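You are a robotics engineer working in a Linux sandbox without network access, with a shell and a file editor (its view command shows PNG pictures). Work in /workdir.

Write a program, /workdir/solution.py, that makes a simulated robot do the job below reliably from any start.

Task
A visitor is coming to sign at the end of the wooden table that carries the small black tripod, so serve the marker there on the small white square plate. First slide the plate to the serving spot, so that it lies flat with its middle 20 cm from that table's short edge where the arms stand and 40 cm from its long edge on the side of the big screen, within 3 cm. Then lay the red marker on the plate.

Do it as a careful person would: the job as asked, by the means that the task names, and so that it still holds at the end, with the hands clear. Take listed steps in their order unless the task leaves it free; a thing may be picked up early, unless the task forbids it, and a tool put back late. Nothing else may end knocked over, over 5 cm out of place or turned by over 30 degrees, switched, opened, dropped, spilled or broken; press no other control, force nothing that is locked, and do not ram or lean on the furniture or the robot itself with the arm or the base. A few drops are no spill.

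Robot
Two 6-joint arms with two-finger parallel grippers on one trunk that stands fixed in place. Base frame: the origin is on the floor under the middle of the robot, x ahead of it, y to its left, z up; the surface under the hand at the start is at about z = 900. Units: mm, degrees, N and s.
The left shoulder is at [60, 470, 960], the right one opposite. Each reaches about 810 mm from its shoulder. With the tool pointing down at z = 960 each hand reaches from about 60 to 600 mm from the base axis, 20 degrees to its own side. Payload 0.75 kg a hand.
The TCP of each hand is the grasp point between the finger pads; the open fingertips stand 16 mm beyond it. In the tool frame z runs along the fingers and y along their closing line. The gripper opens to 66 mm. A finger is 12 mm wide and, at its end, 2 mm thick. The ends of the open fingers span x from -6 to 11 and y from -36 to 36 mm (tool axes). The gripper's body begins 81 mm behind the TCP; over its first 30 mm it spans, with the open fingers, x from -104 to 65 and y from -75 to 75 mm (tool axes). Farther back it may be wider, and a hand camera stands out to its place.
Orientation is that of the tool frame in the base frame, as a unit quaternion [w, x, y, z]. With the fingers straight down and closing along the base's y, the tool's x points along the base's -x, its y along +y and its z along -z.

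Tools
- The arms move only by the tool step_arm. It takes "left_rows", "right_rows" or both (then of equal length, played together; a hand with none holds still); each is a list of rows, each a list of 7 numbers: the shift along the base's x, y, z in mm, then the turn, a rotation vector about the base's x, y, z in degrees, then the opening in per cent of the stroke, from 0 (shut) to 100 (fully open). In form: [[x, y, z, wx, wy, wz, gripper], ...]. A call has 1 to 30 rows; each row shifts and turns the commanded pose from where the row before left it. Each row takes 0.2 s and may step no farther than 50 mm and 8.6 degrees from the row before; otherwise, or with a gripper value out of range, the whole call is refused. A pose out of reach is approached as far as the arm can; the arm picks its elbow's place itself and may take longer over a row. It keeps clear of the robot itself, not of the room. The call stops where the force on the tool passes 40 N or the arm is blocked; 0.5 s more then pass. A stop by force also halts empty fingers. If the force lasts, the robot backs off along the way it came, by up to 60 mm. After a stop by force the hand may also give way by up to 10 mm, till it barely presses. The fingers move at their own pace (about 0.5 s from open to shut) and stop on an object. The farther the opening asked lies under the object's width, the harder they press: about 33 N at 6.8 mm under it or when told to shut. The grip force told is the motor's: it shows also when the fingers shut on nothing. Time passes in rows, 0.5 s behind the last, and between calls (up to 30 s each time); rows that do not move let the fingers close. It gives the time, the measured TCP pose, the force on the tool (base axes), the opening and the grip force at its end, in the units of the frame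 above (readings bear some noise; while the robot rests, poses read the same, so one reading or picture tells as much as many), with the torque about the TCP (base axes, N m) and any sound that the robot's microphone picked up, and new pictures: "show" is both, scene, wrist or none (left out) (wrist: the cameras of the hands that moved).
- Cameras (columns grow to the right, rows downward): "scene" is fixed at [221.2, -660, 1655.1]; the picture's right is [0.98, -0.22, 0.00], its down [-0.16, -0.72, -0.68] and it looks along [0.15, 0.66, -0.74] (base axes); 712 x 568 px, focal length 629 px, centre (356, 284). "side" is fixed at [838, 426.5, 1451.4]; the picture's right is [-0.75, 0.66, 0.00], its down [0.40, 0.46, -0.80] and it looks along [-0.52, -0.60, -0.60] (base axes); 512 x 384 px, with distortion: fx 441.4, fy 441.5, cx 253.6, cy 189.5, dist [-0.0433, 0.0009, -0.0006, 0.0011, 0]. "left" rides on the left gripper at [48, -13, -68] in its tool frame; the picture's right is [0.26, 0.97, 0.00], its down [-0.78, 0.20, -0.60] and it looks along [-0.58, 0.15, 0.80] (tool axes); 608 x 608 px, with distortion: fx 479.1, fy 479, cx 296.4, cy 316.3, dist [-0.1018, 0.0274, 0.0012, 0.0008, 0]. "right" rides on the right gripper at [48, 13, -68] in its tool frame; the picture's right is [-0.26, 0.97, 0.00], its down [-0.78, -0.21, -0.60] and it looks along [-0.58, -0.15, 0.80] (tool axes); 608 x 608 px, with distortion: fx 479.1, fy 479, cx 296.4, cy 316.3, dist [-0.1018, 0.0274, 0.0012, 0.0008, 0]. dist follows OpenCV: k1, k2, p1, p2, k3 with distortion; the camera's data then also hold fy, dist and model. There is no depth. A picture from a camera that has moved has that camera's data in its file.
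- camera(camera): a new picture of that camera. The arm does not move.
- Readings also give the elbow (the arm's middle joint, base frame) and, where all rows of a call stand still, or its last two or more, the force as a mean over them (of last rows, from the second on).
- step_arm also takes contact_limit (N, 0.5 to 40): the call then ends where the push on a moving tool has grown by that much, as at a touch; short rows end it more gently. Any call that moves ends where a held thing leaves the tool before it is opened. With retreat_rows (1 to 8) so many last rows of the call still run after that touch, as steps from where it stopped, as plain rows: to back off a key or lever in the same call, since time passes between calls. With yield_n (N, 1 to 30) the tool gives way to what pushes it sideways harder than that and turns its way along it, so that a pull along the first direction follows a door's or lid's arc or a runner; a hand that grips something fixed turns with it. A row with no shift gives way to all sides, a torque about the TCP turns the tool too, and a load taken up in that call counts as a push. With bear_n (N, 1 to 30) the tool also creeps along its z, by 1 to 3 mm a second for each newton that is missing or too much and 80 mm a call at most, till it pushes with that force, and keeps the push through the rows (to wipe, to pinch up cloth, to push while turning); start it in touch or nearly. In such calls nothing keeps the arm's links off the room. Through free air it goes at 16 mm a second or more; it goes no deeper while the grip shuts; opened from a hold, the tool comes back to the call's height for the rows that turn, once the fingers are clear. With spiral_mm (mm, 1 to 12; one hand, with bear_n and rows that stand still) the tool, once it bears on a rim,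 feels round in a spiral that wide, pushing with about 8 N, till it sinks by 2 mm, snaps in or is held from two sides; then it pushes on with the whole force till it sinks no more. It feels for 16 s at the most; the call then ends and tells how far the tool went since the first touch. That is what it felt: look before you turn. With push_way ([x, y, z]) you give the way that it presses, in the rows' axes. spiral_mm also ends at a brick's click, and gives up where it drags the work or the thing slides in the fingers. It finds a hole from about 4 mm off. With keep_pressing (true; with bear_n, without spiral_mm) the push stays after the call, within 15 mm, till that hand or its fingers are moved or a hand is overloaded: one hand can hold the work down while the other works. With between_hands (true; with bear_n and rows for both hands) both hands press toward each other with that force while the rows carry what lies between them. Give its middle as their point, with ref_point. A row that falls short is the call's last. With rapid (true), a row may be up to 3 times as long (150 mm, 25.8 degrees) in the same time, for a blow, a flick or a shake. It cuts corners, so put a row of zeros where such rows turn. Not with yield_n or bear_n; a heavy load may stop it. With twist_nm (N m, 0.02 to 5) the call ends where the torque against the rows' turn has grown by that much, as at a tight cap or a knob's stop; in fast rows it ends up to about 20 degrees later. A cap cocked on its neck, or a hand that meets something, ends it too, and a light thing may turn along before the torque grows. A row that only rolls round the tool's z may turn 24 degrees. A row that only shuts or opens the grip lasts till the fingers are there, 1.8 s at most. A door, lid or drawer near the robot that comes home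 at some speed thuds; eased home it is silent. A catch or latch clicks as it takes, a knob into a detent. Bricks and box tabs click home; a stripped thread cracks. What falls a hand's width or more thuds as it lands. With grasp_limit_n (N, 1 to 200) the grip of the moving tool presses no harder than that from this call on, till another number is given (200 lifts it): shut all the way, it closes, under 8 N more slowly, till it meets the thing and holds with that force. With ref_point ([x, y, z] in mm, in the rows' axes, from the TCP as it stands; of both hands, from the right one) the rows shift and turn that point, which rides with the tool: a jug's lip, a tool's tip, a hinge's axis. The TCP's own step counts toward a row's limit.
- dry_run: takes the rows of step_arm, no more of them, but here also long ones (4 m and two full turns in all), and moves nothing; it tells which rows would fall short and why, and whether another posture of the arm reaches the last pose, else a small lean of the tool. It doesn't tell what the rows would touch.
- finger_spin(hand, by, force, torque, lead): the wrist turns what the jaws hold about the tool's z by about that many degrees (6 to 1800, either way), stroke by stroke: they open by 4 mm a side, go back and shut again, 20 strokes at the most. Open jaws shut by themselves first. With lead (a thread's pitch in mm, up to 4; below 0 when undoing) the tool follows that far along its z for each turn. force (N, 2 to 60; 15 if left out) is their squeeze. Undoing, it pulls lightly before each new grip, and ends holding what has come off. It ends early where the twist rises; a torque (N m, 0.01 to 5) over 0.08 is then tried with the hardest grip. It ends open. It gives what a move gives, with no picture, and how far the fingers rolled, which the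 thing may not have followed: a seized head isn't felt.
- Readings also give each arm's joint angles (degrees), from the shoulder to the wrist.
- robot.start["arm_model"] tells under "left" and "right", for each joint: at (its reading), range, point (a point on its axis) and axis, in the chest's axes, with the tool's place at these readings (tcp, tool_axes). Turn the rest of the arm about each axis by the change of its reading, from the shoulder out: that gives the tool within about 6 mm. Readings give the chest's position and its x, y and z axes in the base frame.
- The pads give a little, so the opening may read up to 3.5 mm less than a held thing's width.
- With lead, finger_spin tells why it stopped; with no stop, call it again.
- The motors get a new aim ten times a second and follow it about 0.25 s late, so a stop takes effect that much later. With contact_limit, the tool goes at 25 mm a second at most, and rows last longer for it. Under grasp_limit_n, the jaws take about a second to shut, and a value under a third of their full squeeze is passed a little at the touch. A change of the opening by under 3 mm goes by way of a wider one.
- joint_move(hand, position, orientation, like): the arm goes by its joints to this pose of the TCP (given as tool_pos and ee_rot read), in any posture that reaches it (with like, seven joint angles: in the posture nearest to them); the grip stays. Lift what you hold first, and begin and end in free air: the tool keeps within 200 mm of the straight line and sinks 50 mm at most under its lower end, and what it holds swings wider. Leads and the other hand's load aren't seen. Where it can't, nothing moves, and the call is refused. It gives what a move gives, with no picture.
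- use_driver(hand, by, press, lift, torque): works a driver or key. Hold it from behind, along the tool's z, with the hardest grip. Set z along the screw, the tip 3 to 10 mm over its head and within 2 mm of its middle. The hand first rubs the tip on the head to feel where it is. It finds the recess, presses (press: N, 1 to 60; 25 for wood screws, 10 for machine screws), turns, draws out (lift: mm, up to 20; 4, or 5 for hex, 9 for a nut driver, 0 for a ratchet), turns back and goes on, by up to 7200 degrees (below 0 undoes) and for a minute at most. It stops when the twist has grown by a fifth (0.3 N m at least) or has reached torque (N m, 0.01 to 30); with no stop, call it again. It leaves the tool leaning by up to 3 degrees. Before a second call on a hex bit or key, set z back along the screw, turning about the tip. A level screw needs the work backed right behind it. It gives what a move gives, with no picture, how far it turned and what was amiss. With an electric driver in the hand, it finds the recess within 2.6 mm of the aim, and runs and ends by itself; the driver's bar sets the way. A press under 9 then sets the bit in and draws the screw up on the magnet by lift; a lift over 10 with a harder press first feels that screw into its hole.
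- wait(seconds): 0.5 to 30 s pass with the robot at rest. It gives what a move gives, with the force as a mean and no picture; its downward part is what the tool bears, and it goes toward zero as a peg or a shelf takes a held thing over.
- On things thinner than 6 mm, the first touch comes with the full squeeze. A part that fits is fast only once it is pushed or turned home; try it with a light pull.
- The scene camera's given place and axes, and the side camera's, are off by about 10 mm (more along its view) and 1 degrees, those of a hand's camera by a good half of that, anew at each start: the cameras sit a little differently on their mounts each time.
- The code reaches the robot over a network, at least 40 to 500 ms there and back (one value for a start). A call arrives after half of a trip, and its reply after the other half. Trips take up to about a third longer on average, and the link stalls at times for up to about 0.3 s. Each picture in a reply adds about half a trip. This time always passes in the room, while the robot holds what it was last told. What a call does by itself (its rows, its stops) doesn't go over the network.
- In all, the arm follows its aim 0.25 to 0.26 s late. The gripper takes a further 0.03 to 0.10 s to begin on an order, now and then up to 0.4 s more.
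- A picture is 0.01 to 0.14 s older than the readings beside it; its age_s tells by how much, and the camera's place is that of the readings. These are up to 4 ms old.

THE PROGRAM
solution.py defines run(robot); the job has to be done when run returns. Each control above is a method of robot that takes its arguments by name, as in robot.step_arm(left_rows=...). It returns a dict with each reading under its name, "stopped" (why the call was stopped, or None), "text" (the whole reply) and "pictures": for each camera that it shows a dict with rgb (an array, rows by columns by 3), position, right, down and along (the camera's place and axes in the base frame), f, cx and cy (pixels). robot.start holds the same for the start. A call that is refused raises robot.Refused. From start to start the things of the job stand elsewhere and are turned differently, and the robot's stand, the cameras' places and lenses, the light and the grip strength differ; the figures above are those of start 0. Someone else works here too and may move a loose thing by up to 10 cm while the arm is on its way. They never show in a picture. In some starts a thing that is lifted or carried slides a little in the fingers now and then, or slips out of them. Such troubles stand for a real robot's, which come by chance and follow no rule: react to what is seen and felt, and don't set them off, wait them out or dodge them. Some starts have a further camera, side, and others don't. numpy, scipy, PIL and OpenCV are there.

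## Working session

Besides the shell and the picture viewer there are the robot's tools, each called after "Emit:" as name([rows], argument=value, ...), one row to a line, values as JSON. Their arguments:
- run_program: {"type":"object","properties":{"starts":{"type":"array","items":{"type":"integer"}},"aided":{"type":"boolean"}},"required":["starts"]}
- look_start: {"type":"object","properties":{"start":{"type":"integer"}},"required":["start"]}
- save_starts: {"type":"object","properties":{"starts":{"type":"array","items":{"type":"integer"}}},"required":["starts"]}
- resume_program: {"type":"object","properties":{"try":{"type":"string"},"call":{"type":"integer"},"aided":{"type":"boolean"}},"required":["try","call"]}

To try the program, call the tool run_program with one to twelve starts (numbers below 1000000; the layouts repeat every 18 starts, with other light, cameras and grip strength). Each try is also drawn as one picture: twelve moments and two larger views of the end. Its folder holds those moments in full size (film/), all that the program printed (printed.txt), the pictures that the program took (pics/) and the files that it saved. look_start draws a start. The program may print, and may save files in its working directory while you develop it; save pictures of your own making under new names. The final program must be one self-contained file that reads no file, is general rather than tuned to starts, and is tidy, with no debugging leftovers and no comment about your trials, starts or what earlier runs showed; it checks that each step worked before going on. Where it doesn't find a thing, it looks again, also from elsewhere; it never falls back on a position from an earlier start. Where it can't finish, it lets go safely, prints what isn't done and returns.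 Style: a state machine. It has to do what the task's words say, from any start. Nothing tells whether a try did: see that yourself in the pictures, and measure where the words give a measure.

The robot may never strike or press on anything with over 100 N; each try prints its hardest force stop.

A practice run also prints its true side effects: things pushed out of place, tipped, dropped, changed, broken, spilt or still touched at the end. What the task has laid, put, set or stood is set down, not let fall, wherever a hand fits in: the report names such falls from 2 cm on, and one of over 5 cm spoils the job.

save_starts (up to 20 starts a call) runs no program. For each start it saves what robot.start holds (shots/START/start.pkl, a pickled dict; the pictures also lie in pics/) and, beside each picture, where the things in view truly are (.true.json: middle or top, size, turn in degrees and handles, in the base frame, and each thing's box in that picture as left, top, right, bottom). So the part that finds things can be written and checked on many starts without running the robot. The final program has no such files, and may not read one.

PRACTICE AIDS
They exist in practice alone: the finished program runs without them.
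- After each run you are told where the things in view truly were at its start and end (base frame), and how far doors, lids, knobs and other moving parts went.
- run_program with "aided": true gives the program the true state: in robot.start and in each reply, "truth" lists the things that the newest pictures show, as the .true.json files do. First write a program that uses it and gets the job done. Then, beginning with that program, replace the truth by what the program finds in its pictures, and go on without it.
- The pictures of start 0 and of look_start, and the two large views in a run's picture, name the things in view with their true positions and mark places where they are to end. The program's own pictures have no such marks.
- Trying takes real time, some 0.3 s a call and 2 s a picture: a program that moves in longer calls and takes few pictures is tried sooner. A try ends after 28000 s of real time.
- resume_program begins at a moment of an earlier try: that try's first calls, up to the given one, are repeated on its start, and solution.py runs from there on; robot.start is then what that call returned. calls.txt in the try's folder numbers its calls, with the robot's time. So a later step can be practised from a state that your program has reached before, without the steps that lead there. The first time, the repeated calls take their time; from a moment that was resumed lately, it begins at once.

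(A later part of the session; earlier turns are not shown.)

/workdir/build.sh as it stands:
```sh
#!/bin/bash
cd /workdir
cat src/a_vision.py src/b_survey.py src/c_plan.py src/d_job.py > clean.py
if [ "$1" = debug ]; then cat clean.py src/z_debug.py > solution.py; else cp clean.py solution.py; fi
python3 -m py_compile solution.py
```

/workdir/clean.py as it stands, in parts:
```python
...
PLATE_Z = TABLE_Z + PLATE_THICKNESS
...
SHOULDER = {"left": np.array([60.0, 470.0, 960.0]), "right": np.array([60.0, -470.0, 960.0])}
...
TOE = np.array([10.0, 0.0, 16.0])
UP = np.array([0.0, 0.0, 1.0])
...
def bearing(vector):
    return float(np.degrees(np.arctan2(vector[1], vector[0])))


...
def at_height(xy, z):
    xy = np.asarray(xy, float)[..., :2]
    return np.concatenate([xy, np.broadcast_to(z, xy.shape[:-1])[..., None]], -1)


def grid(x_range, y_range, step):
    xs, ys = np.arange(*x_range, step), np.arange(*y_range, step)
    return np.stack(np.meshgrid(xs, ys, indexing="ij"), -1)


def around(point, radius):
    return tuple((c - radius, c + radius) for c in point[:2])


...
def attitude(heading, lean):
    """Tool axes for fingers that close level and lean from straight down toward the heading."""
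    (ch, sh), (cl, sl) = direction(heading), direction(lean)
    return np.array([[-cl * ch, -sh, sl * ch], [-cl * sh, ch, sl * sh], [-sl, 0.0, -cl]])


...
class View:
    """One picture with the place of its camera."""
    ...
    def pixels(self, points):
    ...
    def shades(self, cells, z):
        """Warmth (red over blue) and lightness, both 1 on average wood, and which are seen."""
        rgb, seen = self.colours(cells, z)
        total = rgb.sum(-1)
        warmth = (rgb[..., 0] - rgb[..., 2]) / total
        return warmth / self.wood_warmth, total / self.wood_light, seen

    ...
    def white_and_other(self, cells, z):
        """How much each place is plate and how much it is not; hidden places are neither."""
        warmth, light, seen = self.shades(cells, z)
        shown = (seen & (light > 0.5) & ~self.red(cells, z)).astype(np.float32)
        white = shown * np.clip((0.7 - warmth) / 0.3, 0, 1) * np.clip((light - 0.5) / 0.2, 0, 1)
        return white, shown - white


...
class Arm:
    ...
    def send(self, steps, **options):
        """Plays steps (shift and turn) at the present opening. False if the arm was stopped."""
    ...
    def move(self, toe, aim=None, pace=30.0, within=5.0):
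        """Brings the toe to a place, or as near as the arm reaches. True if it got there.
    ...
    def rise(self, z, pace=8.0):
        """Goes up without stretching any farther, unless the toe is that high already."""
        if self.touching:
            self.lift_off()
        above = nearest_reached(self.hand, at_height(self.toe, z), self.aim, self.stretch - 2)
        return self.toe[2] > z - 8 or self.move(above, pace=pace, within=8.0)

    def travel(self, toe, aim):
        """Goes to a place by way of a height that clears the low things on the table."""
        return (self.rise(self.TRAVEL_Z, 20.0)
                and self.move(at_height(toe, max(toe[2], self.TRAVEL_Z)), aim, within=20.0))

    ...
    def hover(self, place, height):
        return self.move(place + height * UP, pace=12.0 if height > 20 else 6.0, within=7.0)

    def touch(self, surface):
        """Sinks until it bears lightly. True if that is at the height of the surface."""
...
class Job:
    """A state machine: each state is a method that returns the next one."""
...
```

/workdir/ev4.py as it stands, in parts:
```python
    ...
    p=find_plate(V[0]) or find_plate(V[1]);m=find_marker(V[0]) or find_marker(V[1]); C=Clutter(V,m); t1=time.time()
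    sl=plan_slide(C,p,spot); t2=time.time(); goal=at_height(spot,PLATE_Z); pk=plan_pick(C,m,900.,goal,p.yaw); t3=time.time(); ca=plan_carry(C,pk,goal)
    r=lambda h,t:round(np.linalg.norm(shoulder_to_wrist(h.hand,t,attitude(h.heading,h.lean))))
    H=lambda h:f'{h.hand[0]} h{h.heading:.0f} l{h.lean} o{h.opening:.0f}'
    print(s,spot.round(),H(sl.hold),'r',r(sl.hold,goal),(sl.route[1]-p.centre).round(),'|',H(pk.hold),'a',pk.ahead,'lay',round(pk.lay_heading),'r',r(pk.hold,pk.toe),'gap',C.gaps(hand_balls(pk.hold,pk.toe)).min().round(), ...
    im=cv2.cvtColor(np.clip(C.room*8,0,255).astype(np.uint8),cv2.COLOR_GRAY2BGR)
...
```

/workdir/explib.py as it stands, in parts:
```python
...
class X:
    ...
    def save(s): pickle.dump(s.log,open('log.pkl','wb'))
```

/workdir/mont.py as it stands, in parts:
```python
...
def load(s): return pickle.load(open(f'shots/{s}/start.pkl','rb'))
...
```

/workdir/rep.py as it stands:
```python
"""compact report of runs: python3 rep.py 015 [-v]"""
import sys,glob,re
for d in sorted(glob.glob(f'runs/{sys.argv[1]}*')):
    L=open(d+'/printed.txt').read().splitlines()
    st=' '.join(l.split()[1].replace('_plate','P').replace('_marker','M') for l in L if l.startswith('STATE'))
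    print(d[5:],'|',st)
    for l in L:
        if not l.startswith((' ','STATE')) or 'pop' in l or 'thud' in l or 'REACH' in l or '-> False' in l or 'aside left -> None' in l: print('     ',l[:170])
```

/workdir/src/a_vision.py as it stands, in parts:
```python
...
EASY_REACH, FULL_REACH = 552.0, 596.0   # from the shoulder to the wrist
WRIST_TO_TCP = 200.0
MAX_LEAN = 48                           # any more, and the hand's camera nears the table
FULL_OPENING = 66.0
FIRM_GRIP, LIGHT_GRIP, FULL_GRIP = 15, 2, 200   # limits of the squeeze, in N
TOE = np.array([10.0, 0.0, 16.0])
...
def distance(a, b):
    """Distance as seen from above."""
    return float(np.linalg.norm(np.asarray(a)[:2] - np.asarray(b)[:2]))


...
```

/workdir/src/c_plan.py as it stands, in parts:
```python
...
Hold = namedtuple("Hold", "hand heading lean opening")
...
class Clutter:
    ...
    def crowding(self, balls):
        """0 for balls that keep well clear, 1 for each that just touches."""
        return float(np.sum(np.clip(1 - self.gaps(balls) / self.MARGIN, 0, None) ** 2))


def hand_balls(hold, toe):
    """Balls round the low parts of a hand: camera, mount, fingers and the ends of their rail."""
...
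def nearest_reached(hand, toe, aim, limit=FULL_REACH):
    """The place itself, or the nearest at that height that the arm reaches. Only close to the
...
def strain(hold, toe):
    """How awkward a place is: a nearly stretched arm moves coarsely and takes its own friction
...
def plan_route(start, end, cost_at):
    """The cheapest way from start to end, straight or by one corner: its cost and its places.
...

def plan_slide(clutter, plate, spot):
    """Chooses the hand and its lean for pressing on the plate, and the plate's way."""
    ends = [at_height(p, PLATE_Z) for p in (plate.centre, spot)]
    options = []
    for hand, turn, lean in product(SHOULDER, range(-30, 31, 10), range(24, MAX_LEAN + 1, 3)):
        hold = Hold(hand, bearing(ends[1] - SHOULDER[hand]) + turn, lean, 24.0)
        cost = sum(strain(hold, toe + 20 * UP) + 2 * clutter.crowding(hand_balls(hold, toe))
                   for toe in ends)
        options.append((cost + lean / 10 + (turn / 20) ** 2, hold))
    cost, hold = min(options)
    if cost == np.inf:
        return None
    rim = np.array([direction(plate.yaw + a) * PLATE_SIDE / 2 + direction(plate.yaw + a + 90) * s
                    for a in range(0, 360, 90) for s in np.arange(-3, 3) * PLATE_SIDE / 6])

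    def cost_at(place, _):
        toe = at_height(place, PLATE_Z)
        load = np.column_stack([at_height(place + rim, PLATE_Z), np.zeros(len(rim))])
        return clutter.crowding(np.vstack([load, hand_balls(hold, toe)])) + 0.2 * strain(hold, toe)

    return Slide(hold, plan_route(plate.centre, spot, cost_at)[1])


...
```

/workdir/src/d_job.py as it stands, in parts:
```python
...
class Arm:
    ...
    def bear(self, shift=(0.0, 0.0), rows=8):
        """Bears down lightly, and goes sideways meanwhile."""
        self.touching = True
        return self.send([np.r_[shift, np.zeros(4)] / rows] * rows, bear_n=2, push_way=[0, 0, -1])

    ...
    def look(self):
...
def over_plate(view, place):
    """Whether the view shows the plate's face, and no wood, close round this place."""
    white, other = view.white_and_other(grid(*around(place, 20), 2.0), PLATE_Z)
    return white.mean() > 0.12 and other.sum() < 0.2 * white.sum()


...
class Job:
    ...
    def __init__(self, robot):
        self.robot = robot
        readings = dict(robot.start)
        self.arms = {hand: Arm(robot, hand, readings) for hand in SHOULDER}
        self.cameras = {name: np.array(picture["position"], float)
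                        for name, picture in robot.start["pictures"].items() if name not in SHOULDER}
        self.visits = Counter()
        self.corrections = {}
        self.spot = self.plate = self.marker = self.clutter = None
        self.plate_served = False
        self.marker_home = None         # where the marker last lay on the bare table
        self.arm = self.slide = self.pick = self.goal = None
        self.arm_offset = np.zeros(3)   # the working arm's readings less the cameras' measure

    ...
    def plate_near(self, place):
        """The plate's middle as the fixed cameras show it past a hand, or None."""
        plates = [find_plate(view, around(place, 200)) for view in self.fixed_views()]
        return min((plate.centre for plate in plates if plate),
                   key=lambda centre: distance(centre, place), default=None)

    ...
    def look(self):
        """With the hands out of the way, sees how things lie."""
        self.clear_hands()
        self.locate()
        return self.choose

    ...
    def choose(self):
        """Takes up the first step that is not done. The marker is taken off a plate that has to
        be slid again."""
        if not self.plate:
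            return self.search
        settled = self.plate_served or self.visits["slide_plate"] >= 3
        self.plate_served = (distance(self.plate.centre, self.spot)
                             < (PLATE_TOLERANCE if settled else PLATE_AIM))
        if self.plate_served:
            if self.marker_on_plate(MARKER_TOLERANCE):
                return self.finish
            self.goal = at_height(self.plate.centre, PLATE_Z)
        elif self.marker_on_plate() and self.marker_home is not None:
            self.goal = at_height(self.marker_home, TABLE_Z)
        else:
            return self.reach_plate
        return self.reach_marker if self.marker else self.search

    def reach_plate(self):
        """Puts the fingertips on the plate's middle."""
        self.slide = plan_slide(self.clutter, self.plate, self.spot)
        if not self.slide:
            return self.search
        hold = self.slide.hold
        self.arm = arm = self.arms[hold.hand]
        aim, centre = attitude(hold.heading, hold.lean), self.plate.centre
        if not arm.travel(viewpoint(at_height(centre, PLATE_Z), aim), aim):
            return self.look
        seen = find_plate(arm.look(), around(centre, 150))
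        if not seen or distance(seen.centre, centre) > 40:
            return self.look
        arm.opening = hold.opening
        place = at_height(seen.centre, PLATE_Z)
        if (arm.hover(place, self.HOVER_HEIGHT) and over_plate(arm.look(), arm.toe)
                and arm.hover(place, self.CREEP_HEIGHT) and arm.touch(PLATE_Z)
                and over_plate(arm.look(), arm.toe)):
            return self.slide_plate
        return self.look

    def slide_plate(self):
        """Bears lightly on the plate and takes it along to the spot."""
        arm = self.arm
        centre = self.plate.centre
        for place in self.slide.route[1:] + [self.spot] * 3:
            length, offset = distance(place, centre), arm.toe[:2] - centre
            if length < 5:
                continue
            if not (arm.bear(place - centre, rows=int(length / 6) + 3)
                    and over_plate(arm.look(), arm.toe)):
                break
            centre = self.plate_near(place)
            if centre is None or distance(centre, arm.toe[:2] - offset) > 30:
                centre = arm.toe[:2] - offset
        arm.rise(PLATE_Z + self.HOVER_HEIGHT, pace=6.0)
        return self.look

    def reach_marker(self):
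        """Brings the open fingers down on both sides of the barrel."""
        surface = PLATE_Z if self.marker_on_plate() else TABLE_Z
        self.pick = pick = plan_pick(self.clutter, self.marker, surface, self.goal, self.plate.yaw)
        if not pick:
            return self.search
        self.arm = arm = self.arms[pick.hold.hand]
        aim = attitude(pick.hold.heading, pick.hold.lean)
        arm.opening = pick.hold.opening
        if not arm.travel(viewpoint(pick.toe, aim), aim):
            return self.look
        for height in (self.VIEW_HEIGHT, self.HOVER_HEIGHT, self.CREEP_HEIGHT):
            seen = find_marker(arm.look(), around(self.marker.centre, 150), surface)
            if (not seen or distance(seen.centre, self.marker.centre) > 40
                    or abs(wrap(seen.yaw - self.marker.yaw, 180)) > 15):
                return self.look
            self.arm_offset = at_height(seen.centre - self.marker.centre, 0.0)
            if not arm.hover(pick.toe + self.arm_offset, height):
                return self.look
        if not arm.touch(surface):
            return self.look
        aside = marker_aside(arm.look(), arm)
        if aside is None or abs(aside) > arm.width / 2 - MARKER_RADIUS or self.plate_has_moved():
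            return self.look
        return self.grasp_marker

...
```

```bash
cd /workdir && python3 rep.py 015; grep -v "find_\|mount_" runs/015_start7/printed.txt | cut -c1-190 | sed -n 14,62p
```

```text
015_start2 | survey look reachP look reachP slideP look reachM graspM carryM layM look finish
           over_plate right -> False
      Done: the plate lies 3 mm from the spot, the marker 3 mm from its middle.
015_start7 | survey look reachP slideP look reachP slideP look reachP slideP look reachP slideP look reachP slideP look reachP slideP look reachP slideP look reachP slideP look give_up
           over_plate right -> False
           over_plate right -> False
           over_plate right -> False
           over_plate right -> False
           over_plate right -> False
           over_plate right -> False
           over_plate right -> False
           over_plate right -> False
      Not done: the plate is not known to lie at the serving spot.
      Not done: the marker is not known to lie on the middle of the plate.
STATE reach_plate
     plan_slide  -> Slide(hold=Hold(hand='right', heading=46.72424454604744, lean=48, opening=24.0), route=[([ 606. , -216.5]), ([577.7, -83.4]), ([549.4,  49.8])])
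  11 t=18.3 r n=14 d=[206. -14. -60.] g=100  -> toe=[ 538.4 -287.6  998.5] F=[-4.  0.  5.] w=65.8  
  12 camera {'camera': 'right'} P=[607.0, -216.0, 903.0]/-21 M=[706.0, 230.0, 907.0]/-74
  13 t=22.3 r n=14 d=[ 63.  71. -64.] g=36  -> toe=[ 601.1 -221.6  929.5] F=[-16.  -6.   1.] w=23.5  
  14 t=24.0 r n=5 d=[ 2.  2. 31.] g=36  -> toe=[ 603.5 -219.6  935.3] F=[ 2. -1. -6.] w=23.5  
  15 camera {'camera': 'right'} P=[607.0, -216.0, 903.0]/-21 M=[706.0, 230.0, 907.0]/-74
     over_plate right -> True
  16 t=26.6 r n=8 d=[ -5.  -1. -47.] g=36  -> toe=[ 601.6 -218.3  918.9] F=[ 2. -0.  6.] w=23.5  
  17 t=28.9 r n=8 d=[0. 0. 0.] g=36 B -> toe=[ 602.1 -217.8  905.4] F=[ 3. -0.  6.] w=23.5  
  18 t=31.3 r n=8 d=[0. 0. 0.] g=36 B -> toe=[ 602.3 -217.5  905.1] F=[ 2. -0.  8.] w=23.5  
  19 camera {'camera': 'right'} P=[607.0, -216.0, 903.0]/-21 M=[706.0, 230.0, 907.0]/-74
     over_plate right -> True
STATE slide_plate
  20 t=37.3 r n=25 d=[-28. 133.   0.] g=36 B -> toe=[574.6 -91.1 898.9] F=[-15. -11.   3.] w=23.8  
  21 camera {'camera': 'right'} P=[606.0, -218.0, 903.0]/-20 M=[706.0, 230.0, 907.0]/-74
     over_plate right -> False
  22 t=39.4 r n=6 d=[ 1.  1. 28.] g=36  -> toe=[572.  -85.9 900. ] F=[ 6.  5. -4.] w=23.5  
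  23 t=40.7 r n=3 d=[ 1.  0. 11.] g=36  -> toe=[573.1 -85.4 903.9] F=[  0.   0. -10.] w=23.5  
  24 t=42.1 r n=3 d=[ 1.  0. 11.] g=36  -> toe=[574.1 -84.8 915.1] F=[ 0.  1. -9.] w=23.5  
  25 t=44.4 r n=8 d=[ 1.  1. 26.] g=36  -> toe=[576.5 -83.9 941.5] F=[  0.   0. -10.] w=23.5  
STATE look
  26 t=46.5 r n=7 d=[-1. -1. 58.] g=36  -> toe=[577.9 -81.8 999.5] F=[-0.  0. -9.] w=23.5  
  27 t=50.5 r n=16 d=[-247. -197.   45.] g=100  -> toe=[ 321.4 -287.1 1074.9] F=[13.  9.  6.] w=66.1  
  28 camera {'camera': 'scene'} P=[606.0, -218.0, 903.0]/-20 M=[706.0, 230.0, 907.0]/-74
  29 camera {'camera': 'side'} P=[606.0, -218.0, 903.0]/-20 M=[706.0, 230.0, 907.0]/-74
  30 camera {'camera': 'left'} P=[606.0, -218.0, 903.0]/-20 M=[706.0, 230.0, 907.0]/-74
  31 camera {'camera': 'right'} P=[606.0, -218.0, 903.0]/-20 M=[706.0, 230.0, 907.0]/-74
STATE reach_plate
     plan_slide  -> Slide(hold=Hold(hand='right', heading=46.72424454604744, lean=48, opening=24.0), route=[([ 606., -218.]), ([577.7, -84.1]), ([549.4,  49.8])])
  32 t=56.7 r n=14 d=[213. -11. -79.] g=100  -> toe=[ 539.3 -288.5  997.9] F=[-9. -2.  1.] w=66.1  
  33 camera {'camera': 'right'} P=[606.0, -218.0, 903.0]/-20 M=[706.0, 230.0, 907.0]/-74
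  34 t=60.6 r n=14 d=[ 62.  70. -63.] g=36  -> toe=[ 599.6 -222.   932.7] F=[-16.  -6.   1.] w=23.6  
  35 camera {'camera': 'right'} P=[606.0, -218.0, 903.0]/-20 M=[706.0, 230.0, 907.0]/-74
     over_plate right -> True
  36 t=63.0 r n=7 d=[ -0.  -3. -23.] g=36  -> toe=[ 602.5 -222.5  915.3] F=[3. 1. 5.] w=23.6  
  37 t=65.3 r n=8 d=[0. 0. 0.] g=36 B -> toe=[ 604.1 -222.3  905.2] F=[1. 1. 8.] w=23.6  
  38 t=67.6 r n=8 d=[0. 0. 0.] g=36 B -> toe=[ 604.3 -222.5  904.9] F=[1. 0. 8.] w=23.0  
  39 camera {'camera': 'right'} P=[606.0, -218.0, 903.0]/-20 M=[706.0, 230.0, 907.0]/-74
     over_plate right -> True
STATE slide_plate
  40 t=73.6 r n=25 d=[-28. 134.   0.] g=36 B -> toe=[576.7 -95.9 899. ] F=[-15. -12.   4.] w=23.7  
  41 camera {'camera': 'right'} P=[606.0, -219.0, 903.0]/-19 M=[706.0, 230.0, 907.0]/-74
     over_plate right -> False
  42 t=75.9 r n=6 d=[ 1.  1. 28.] g=36  -> toe=[575.3 -90.8 901.8] F=[ 7.  4. -4.] w=23.7  
  43 t=77.5 r n=3 d=[ 1.  0. 11.] g=36  -> toe=[575.7 -89.9 906. ] F=[ 9.  5. -7.] w=23.7  
  44 t=80.2 r n=10 d=[ 1.  0. 35.] g=36  -> toe=[577.1 -87.5 939.6] F=[ 0.  1. -9.] w=23.7  
STATE look
  45 t=82.5 r n=8 d=[-2.  0. 60.] g=36  -> toe=[ 579.8  -86.6 1000.2] F=[ 2.  1. -8.] w=23.7  
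```

View /workdir/runs/015_start7/film.png

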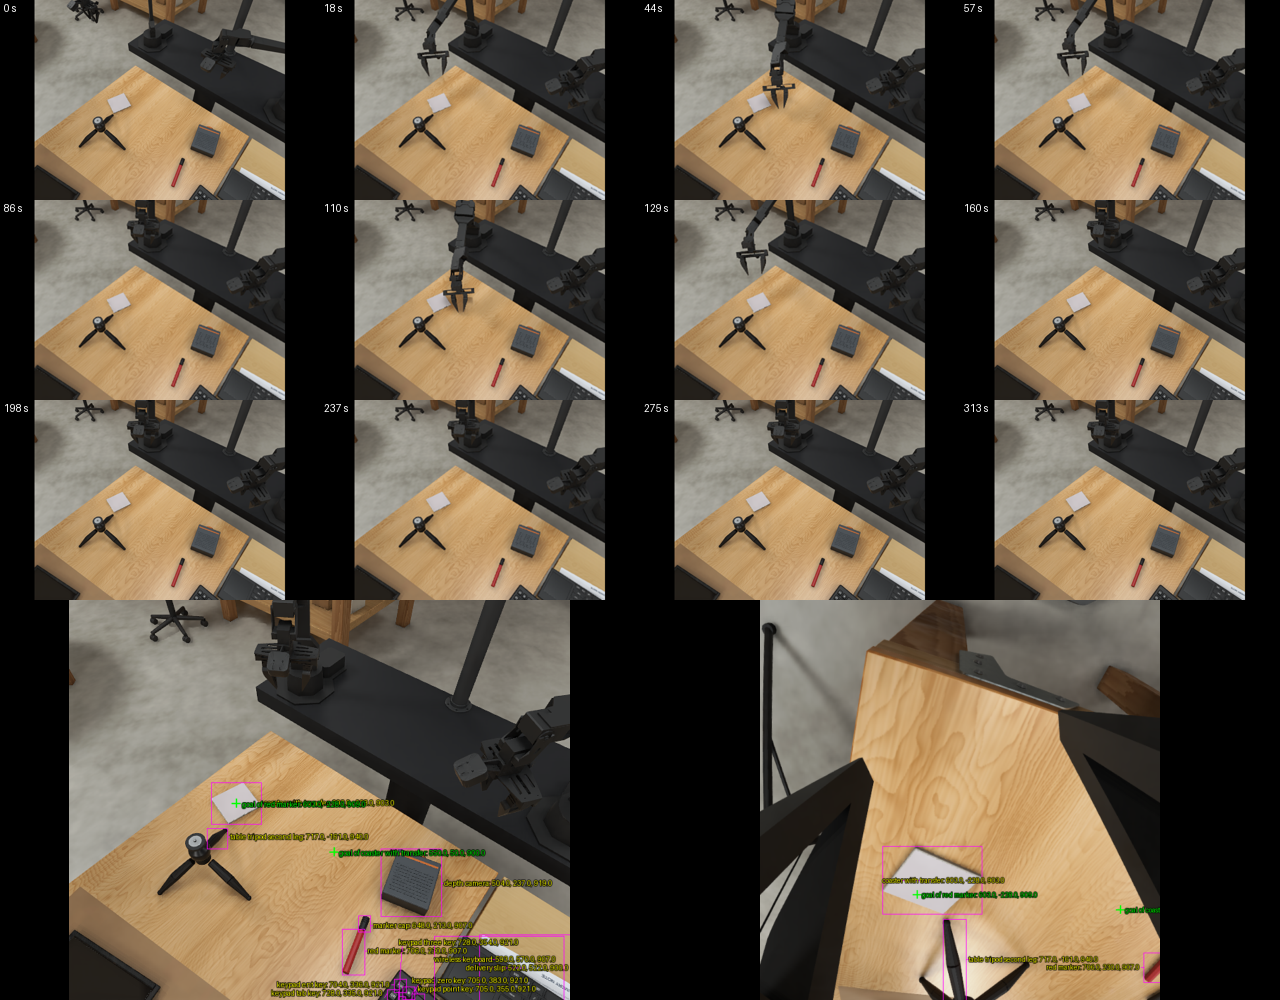

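```bash
cd /workdir && cat > exp4.py <<'E'


def run(robot):
    job=Job(robot); arm=job.arms['right']
    def P():
        T={t['name']:t for t in robot.camera(camera='scene')['truth']}
        if 'coaster with transfer' not in T: T={t['name']:t for t in robot.camera(camera='right')['truth']}
        t=T['coaster with transfer']; return np.array(t['centre'][:2]),t['yaw']
    p,y=P(); first=True; k=0
    for lean,opening,force in CASES:
        aim=attitude(bearing(p-SHOULDER['right'][:2])+15,lean); arm.opening=opening
        place=at_height(p,PLATE_Z)
        if first: arm.travel(place,aim); first=False
        arm.move(place+32*UP,aim,12.0,7.0); arm.hover(place,11); arm.touch(PLATE_Z)
        if force>2: arm.send(np.zeros((8,6)),bear_n=force,push_way=[0,0,-1])
        p,y=P(); t0=arm.toe
        d=DIRS[k%len(DIRS)]; k+=1
        arm.send([np.r_[np.array(d)/6,np.zeros(4)]]*6,bear_n=force,push_way=[0,0,-1])
        q,y2=P(); t1=arm.toe
        print(lean,opening,force,'toe',(t1-t0).round(0),'z',t0[2].round(1),'plate',q-p,y2-y,'F',arm.readings['right_force'])
        arm.rise(PLATE_Z+32); p,y=P()
CASES=[(48,24,2),(48,24,5),(48,0,2),(48,50,2),(44,24,2),(40,24,2),(36,24,2),(32,24,2),(26,24,2),(20,24,2),(40,24,5),(32,24,5)]
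DIRS=[(-15,26)]*4+[(-15,26),(-26,15),(-15,-26),(-15,26),(-26,-15),(15,26),(15,-26),(0,30)]
E
cat clean.py exp4.py > solution.py
```

```text
(no output)
```

Emit:
run_program(starts=[7], aided=true)

```text
start 7: the program ran to its end; ended at 252 s after 155 calls; force stops 0; side effects: none; picture: runs/016_start7/film.png
truly, at the start (base frame, mm): coaster with transfer middle [607.0, -216.0, 903.0], turned -21.0 degrees; maple table top top [500.0, -110.0, 900.0], turned -90.0 degrees; red marker middle [706.0, 230.0, 907.0], turned -74.0 degrees; depth camera middle [504.0, 237.0, 919.0], turned -74.0 degrees; marker cap middle [648.0, 213.0, 907.0], turned -74.0 degrees
truly, at the end (base frame, mm): coaster with transfer middle [560.0, -172.0, 903.0], turned -19.0 degrees; maple table top top [500.0, -110.0, 900.0], turned -90.0 degrees; red marker middle [706.0, 230.0, 907.0], turned -74.0 degrees; table tripod second leg middle [717.0, -161.0, 940.0], turned to -0.0 degrees (shut 0.0, open 48.0); table tripod middle [777.0, -125.0, 1007.0], turned -90.0 degrees; table tripod first leg middle [769.0, -56.0, 940.0], turned to -0.0 degrees (shut 0.0, open 48.0); table tripod third leg middle [841.0, -153.0, 940.0], turned to -0.0 degrees (shut 0.0, open 48.0); depth camera middle [504.0, 237.0, 919.0], turned -74.0 degrees; marker cap middle [648.0, 213.0, 907.0], turned -74.0 degrees
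truly, parts that move: table tripod second leg turns from 0 (shut) to 48 (open) degrees: -0 at the start, -0 to -0 on the way, -0 at the end; table tripod first leg turns from 0 (shut) to 48 (open) degrees: -0 at the start, -0 to -0 on the way, -0 at the end; table tripod third leg turns from 0 (shut) to 48 (open) degrees: -0 at the start, -0 to -0 on the way, -0 at the end
48 24 2 toe [-11.  25.  -1.] z 904.9 plate [0. 0.] 0.0 F [13.3, 2.5, 5.9]
48 24 5 toe [-10.  23.  -1.] z 904.8 plate [0. 0.] 0.0 F [13.0, 1.4, 8.3]
48 0 2 toe [-11.  23.  -0.] z 904.6 plate [0. 0.] 0.0 F [6.4, 1.9, 7.1]
48 50 2 toe [-12.  25.  -0.] z 905.4 plate [0. 0.] 0.0 F [13.6, 3.1, 7.0]
44 24 2 toe [-7. 18. -0.] z 904.8 plate [-7. 17.] 0.0 F [16.6, 1.3, 7.4]
40 24 2 toe [-18.  10.  -0.] z 904.8 plate [-18.   9.] -1.0 F [18.4, 3.8, 7.8]
36 24 2 toe [-13. -20.   0.] z 904.7 plate [-13. -20.] 1.0 F [16.8, 9.1, 8.0]
32 24 2 toe [-8. 18.  0.] z 904.6 plate [-9. 18.] 0.0 F [6.1, -3.1, 7.3]
26 24 2 toe [-22. -12.  -0.] z 904.9 plate [-22. -13.] 1.0 F [17.7, 11.6, 7.3]
20 24 2 toe [18. 21. -0.] z 905.1 plate [17. 21.] 0.0 F [-17.2, -12.2, 9.4]
40 24 5 toe [ 10. -18.   0.] z 904.5 plate [  9. -17.] 1.0 F [-15.8, -2.1, 8.5]
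32 24 5 toe [ 4. 21. -0.] z 905.1 plate [ 4. 21.] 0.0 F [-12.9, -12.3, 8.7]
```

```bash
cd /workdir && python3 - <<'E'
def sub(path, a, b):
    s=open(path).read(); assert s.count(a)==1, (s.count(a),a); open(path,'w').write(s.replace(a,b))
A,C,D='src/a_vision.py','src/c_plan.py','src/d_job.py'
sub(A,'''MAX_LEAN = 48                           # any more, and the hand's camera nears the table
''','''MAX_LEAN = 48                           # any more, and the hand's camera nears the table
SLIDE_LEAN = 36                         # any more, and the fingertips may skid on the plate
''')
sub(C,'''def plan_slide(clutter, plate, spot):
    """Chooses the hand and its lean for pressing on the plate, and the plate's way."""
    ends = [at_height(p, PLATE_Z) for p in (plate.centre, spot)]
    options = []
    for hand, turn, lean in product(SHOULDER, range(-30, 31, 10), range(24, MAX_LEAN + 1, 3)):
        hold = Hold(hand, bearing(ends[1] - SHOULDER[hand]) + turn, lean, 24.0)
        cost = sum(strain(hold, toe + 20 * UP) + 2 * clutter.crowding(hand_balls(hold, toe))
                   for toe in ends)
        options.append((cost + lean / 10 + (turn / 20) ** 2, hold))
    cost, hold = min(options)
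''','''def plan_slide(clutter, plate, spot, max_lean):
    """Chooses the hand and its lean for pressing on the plate, and the plate's way. Where one
    arm does not reach both ends, the way ends short, for the other arm to take over."""
    start, spot = at_height(plate.centre, PLATE_Z), at_height(spot, PLATE_Z)
    options = []
    for hand, turn, lean in product(SHOULDER, range(-30, 31, 10), range(21, max_lean + 1, 3)):
        hold = Hold(hand, bearing(spot - SHOULDER[hand]) + turn, lean, 24.0)
        end = nearest_reached(hand, spot, attitude(hold.heading, lean), EASY_REACH + 10)
        cost = sum(strain(hold, toe + 20 * UP) + 2 * clutter.crowding(hand_balls(hold, toe))
                   for toe in (start, end))
        options.append((cost + lean / 10 + (turn / 20) ** 2 + np.sqrt(distance(end, spot)), hold, end))
    cost, hold, end = min(options, key=lambda option: option[0])
''')
sub(C,'plan_route(plate.centre, spot, cost_at)[1])','plan_route(start[:2], end[:2], cost_at)[1])')
sub(D,'plan_slide(self.clutter, self.plate, self.spot)','plan_slide(self.clutter, self.plate, self.spot, self.slide_lean)')
sub(D,'''        self.plate_served = False
''','''        self.plate_served = False
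        self.slide_lean = SLIDE_LEAN
''')
sub(D,'self.visits["slide_plate"] >= 3','self.visits["slide_plate"] >= 4')
s=open(D).read(); i=s.index('    def slide_plate(self):'); j=s.index('    def reach_marker(self):')
s=s[:i]+'''    def slide_plate(self):
        """Bears lightly on the plate and takes it along, correcting by what the cameras show."""
        arm, centre = self.arm, self.plate.centre
        _, corner, end = self.slide.route
        for place in (corner, end, end, end):
            length, offset = distance(place, centre), arm.toe[:2] - centre
            if length < 5:
                continue
            if not arm.bear(place - centre, rows=int(length / 6) + 3):
                break
            if not over_plate(arm.look(), arm.toe):
                self.slide_lean = max(self.slide.hold.lean - 6, 24)
                break
            felt, seen = arm.toe[:2] - offset, self.plate_near(place)
            centre = felt if seen is None or distance(seen, felt) > 30 else seen
        arm.rise(PLATE_Z + self.HOVER_HEIGHT, pace=6.0)
        return self.look

'''+s[j:]
open(D,'w').write(s)
sub('ev4.py','plan_slide(C,p,spot)','plan_slide(C,p,spot,36)')
sub('ev4.py',"(sl.route[1]-p.centre).round(),","(sl.route[1]-p.centre).round(),(sl.route[2]-spot).round(),")
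E
./build.sh debug && python3 ev4.py $(seq 0 17) | cut -d'|' -f1,2
```

```text
0 [448. -57.] r h47 l21 o24 r 521 [42. 46.] [0. 0.] | l h-4 l36 o66 a 10 lay -64 r 557 gap 25.0 
1 [501.   1.] r h47 l33 o24 r 552 [ 31. 125.] [0. 0.] | l h-4 l39 o66 a 10 lay -47 r 559 gap 20.0 
2 [448.  47.] r h53 l33 o24 r 553 [19. 60.] [0. 0.] | l h15 l27 o66 a 0 lay -57 r 545 gap 40.0 
3 [498.   3.] r h47 l33 o24 r 552 [10. 17.] [0. 0.] | l h0 l39 o66 a 10 lay -67 r 563 gap 20.0 
4 [446. -53.] r h47 l21 o24 r 523 [60. 63.] [0. 0.] | l h1 l36 o66 a 10 lay -54 r 560 gap 26.0 
5 [450. -50.] r h47 l21 o24 r 527 [-29.  78.] [0. 0.] | l h0 l36 o66 a 10 lay -63 r 559 gap 24.0 
6 [499.  -5.] r h47 l33 o24 r 547 [-26. 101.] [0. 0.] | l h-4 l39 o54 a 10 lay -47 r 559 gap 17.0 
7 [548.  50.] r h47 l36 o24 r 608 [-17.  10.] [-32. -34.] | l h-14 l42 o66 a 10 lay -51 r 563 gap 17.0 
8 [500.   3.] r h47 l33 o24 r 553 [-20.   0.] [0. 0.] | l h-9 l39 o66 a 10 lay -37 r 552 gap 20.0 
9 [491.  -3.] r h47 l30 o24 r 553 [10. 73.] [0. 0.] | l h-9 l36 o66 a 10 lay -28 r 559 gap 24.0 
10 [453.  49.] r h53 l36 o24 r 547 [ 25. 130.] [0. 0.] | l h16 l27 o66 a 0 lay -67 r 546 gap 37.0 
11 [548. -53.] r h41 l33 o24 r 549 [ 16. 104.] [0. 0.] | l h-19 l48 o66 a 0 lay -47 r 578 gap 2.0 
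12 [448. -50.] r h47 l21 o24 r 526 [-32.  36.] [0. 0.] | l h-4 l36 o66 a 10 lay -63 r 555 gap 25.0 
13 [499.  -6.] r h47 l30 o24 r 557 [ 3. 85.] [0. 0.] | l h-4 l39 o66 a 10 lay -57 r 559 gap 19.0 
14 [449. -48.] r h47 l21 o24 r 528 [ 7. 59.] [0. 0.] | l h1 l36 o66 a 10 lay -63 r 559 gap 24.0 
15 [499.  -4.] r h47 l33 o24 r 547 [ 25. 118.] [0. 0.] | l h16 l48 o66 a 0 lay -67 r 560 gap 18.0 
16 [448.  52.] r h53 l36 o24 r 546 [-22.  39.] [0. 0.] | l h17 l24 o66 a 0 lay -37 r 550 gap 42.0 
17 [455.  52.] r h53 l36 o24 r 551 [ 21. 143.] [0. 0.] | l h15 l27 o66 a 0 lay -47 r 545 gap 40.0 
```

Emit:
run_program(starts=[7], aided=true)

```text
start 7: the program ran to its end; ended at 275 s after 159 calls; force stops 0; side effects: none; picture: runs/017_start7/film.png
truly, at the start (base frame, mm): coaster with transfer middle [607.0, -216.0, 903.0], turned -21.0 degrees; maple table top top [500.0, -110.0, 900.0], turned -90.0 degrees; red marker middle [706.0, 230.0, 907.0], turned -74.0 degrees; depth camera middle [504.0, 237.0, 919.0], turned -74.0 degrees; marker cap middle [648.0, 213.0, 907.0], turned -74.0 degrees
truly, at the end (base frame, mm): coaster with transfer middle [525.0, 11.0, 903.0], turned -20.0 degrees; maple table top top [500.0, -110.0, 900.0], turned -90.0 degrees; red marker middle [706.0, 230.0, 907.0], turned -74.0 degrees; depth camera middle [504.0, 237.0, 919.0], turned -74.0 degrees; delivery slip middle [522.0, 522.0, 900.0], its own corners [[480.0, 622.0, 900.0], [505.0, 414.0, 901.0], [565.0, 421.0, 901.0], [539.0, 630.0, 900.0]], 100% lying open; marker cap middle [648.0, 213.0, 907.0], turned -74.0 degrees; keypad ent key middle [704.0, 336.0, 921.0], slid to -0.0 (shut 0.0, open 4.0); keypad point key middle [705.0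, 355.0, 921.0], slid to -0.0 (shut 0.0, open 4.0); keypad zero key middle [705.0, 383.0, 921.0], slid to -0.0 (shut 0.0, open 4.0); table tripod second leg middle [717.0, -161.0, 940.0], turned to -0.0 degrees (shut 0.0, open 48.0); wireless keyboard middle [593.0, 570.0, 907.0], turned -87.0 degrees; right key middle [706.0, 418.0, 921.0], slid to -0.0 (shut 0.0, open 4.0); keypad tab key middle [728.0, 335.0, 921.0], slid to -0.0 (shut 0.0, open 4.0); keypad three key middle [728.0, 354.0, 921.0], slid to -0.0 (shut 0.0, open 4.0); down key middle [707.0, 437.0, 921.0], slid to -0.0 (shut 0.0, open 4.0)
truly, parts that move: table tripod second leg turns from 0 (shut) to 48 (open) degrees: -0 at the start, -0 to -0 on the way, -0 at the end; keypad ent key slides from 0 (shut) to 4 (open) mm: -0 at the start, -0 to -0 on the way, -0 at the end; keypad point key slides from 0 (shut) to 4 (open) mm: -0 at the start, -0 to -0 on the way, -0 at the end; keypad zero key slides from 0 (shut) to 4 (open) mm: -0 at the start, -0 to -0 on the way, -0 at the end; right key slides from 0 (shut) to 4 (open) mm: -0 at the start, -0 to -0 on the way, -0 at the end; keypad tab key slides from 0 (shut) to 4 (open) mm: -0 at the start, -0 to -0 on the way, -0 at the end; keypad three key slides from 0 (shut) to 4 (open) mm: -0 at the start, -0 to -0 on the way, -0 at the end; down key slides from 0 (shut) to 4 (open) mm: -0 at the start, -0 to -0 on the way, -0 at the end
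 find_plate right [510.  19.] 75
     find_marker scene [689.4 225.6] 16
     find_marker side [687.1 224.3] 16
     find_marker left [706.9 224.4] 15
     find_marker right -> None
STATE reach_plate
     plan_slide  -> Slide(hold=Hold(hand='left', heading=-40.64903877765771, lean=36, opening=24.0), route=[([525.,  10.]), ([537.2,  29.9]), ([549.4,  49.8])])
  143 t=251.9 l n=14 d=[ 134. -221.  -80.] g=100  -> toe=[457.8  66.1 991.6] F=[-13.  14.  -4.] w=66.0  
  144 camera {'camera': 'left'} P=[524.0, 11.0, 903.0]/-20 M=[706.0, 230.0, 907.0]/-74
     find_plate left [525.   7.] 70
  145 t=255.7 l n=13 d=[ 67. -56. -58.] g=36  -> toe=[524.8   8.3 932.9] F=[-21.  20.  -5.] w=24.5  
  146 camera {'camera': 'left'} P=[524.0, 11.0, 903.0]/-20 M=[706.0, 230.0, 907.0]/-74
     over_plate left -> True
  147 t=258.1 l n=7 d=[ -1.   1. -23.] g=36  -> toe=[525.5   8.2 917.1] F=[ 3. -4.  6.] w=24.5  
  148 t=260.4 l n=8 d=[0. 0. 0.] g=36 B -> toe=[525.9   7.8 908. ] F=[ 5. -5.  8.] w=24.5  
  149 t=262.8 l n=8 d=[0. 0. 0.] g=36 B -> toe=[526.5   7.2 907.2] F=[-1.  0.  6.] w=24.4  
  150 camera {'camera': 'left'} P=[525.0, 11.0, 903.0]/-20 M=[706.0, 230.0, 907.0]/-74
     over_plate left -> False
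STATE look
  151 t=265.0 l n=6 d=[ 1. -1. 29.] g=36  -> toe=[526.1   7.8 907.7] F=[ 2. -2. -6.] w=24.4  
  152 t=266.3 l n=3 d=[ 0. -0. 11.] g=36  -> toe=[526.3   7.9 912.7] F=[ 15. -14.  -3.] w=24.4  
  153 t=267.6 l n=3 d=[ 0. -0. 11.] g=36  -> toe=[526.5   7.  922.1] F=[ 6. -8. -5.] w=24.4  
  154 t=270.1 l n=9 d=[-24.  23.  80.] g=36  -> toe=[ 507.2   28.1 1004.1] F=[ -2.   2. -10.] w=24.4  
  155 t=273.9 l n=15 d=[-178.  254.   40.] g=100  -> toe=[ 321.7  285.4 1073.7] F=[ 11. -10.   4.] w=65.6  
  156 camera {'camera': 'scene'} P=[525.0, 11.0, 903.0]/-20 M=[706.0, 230.0, 907.0]/-74
  157 camera {'camera': 'side'} P=[525.0, 11.0, 903.0]/-20 M=[706.0, 230.0, 907.0]/-74
  158 camera {'camera': 'left'} P=[525.0, 11.0, 903.0]/-20 M=[706.0, 230.0, 907.0]/-74
  159 camera {'camera': 'right'} P=[525.0, 11.0, 903.0]/-20 M=[706.0, 230.0, 907.0]/-74
     find_plate scene [525.  10.] 70
     find_plate side [525.  10.] 70
     find_plate left [540.   1.] 70
     find_plate right [510.  19.] 75
     find_marker scene [689.4 225.6] 16
     find_marker side [687.6 224.2] 17
     find_marker left [706.4 224.6] 15
     find_marker right -> None
STATE give_up
Not done: the plate is not known to lie at the serving spot.
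Not done: the marker is not known to lie on the middle of the plate.
```

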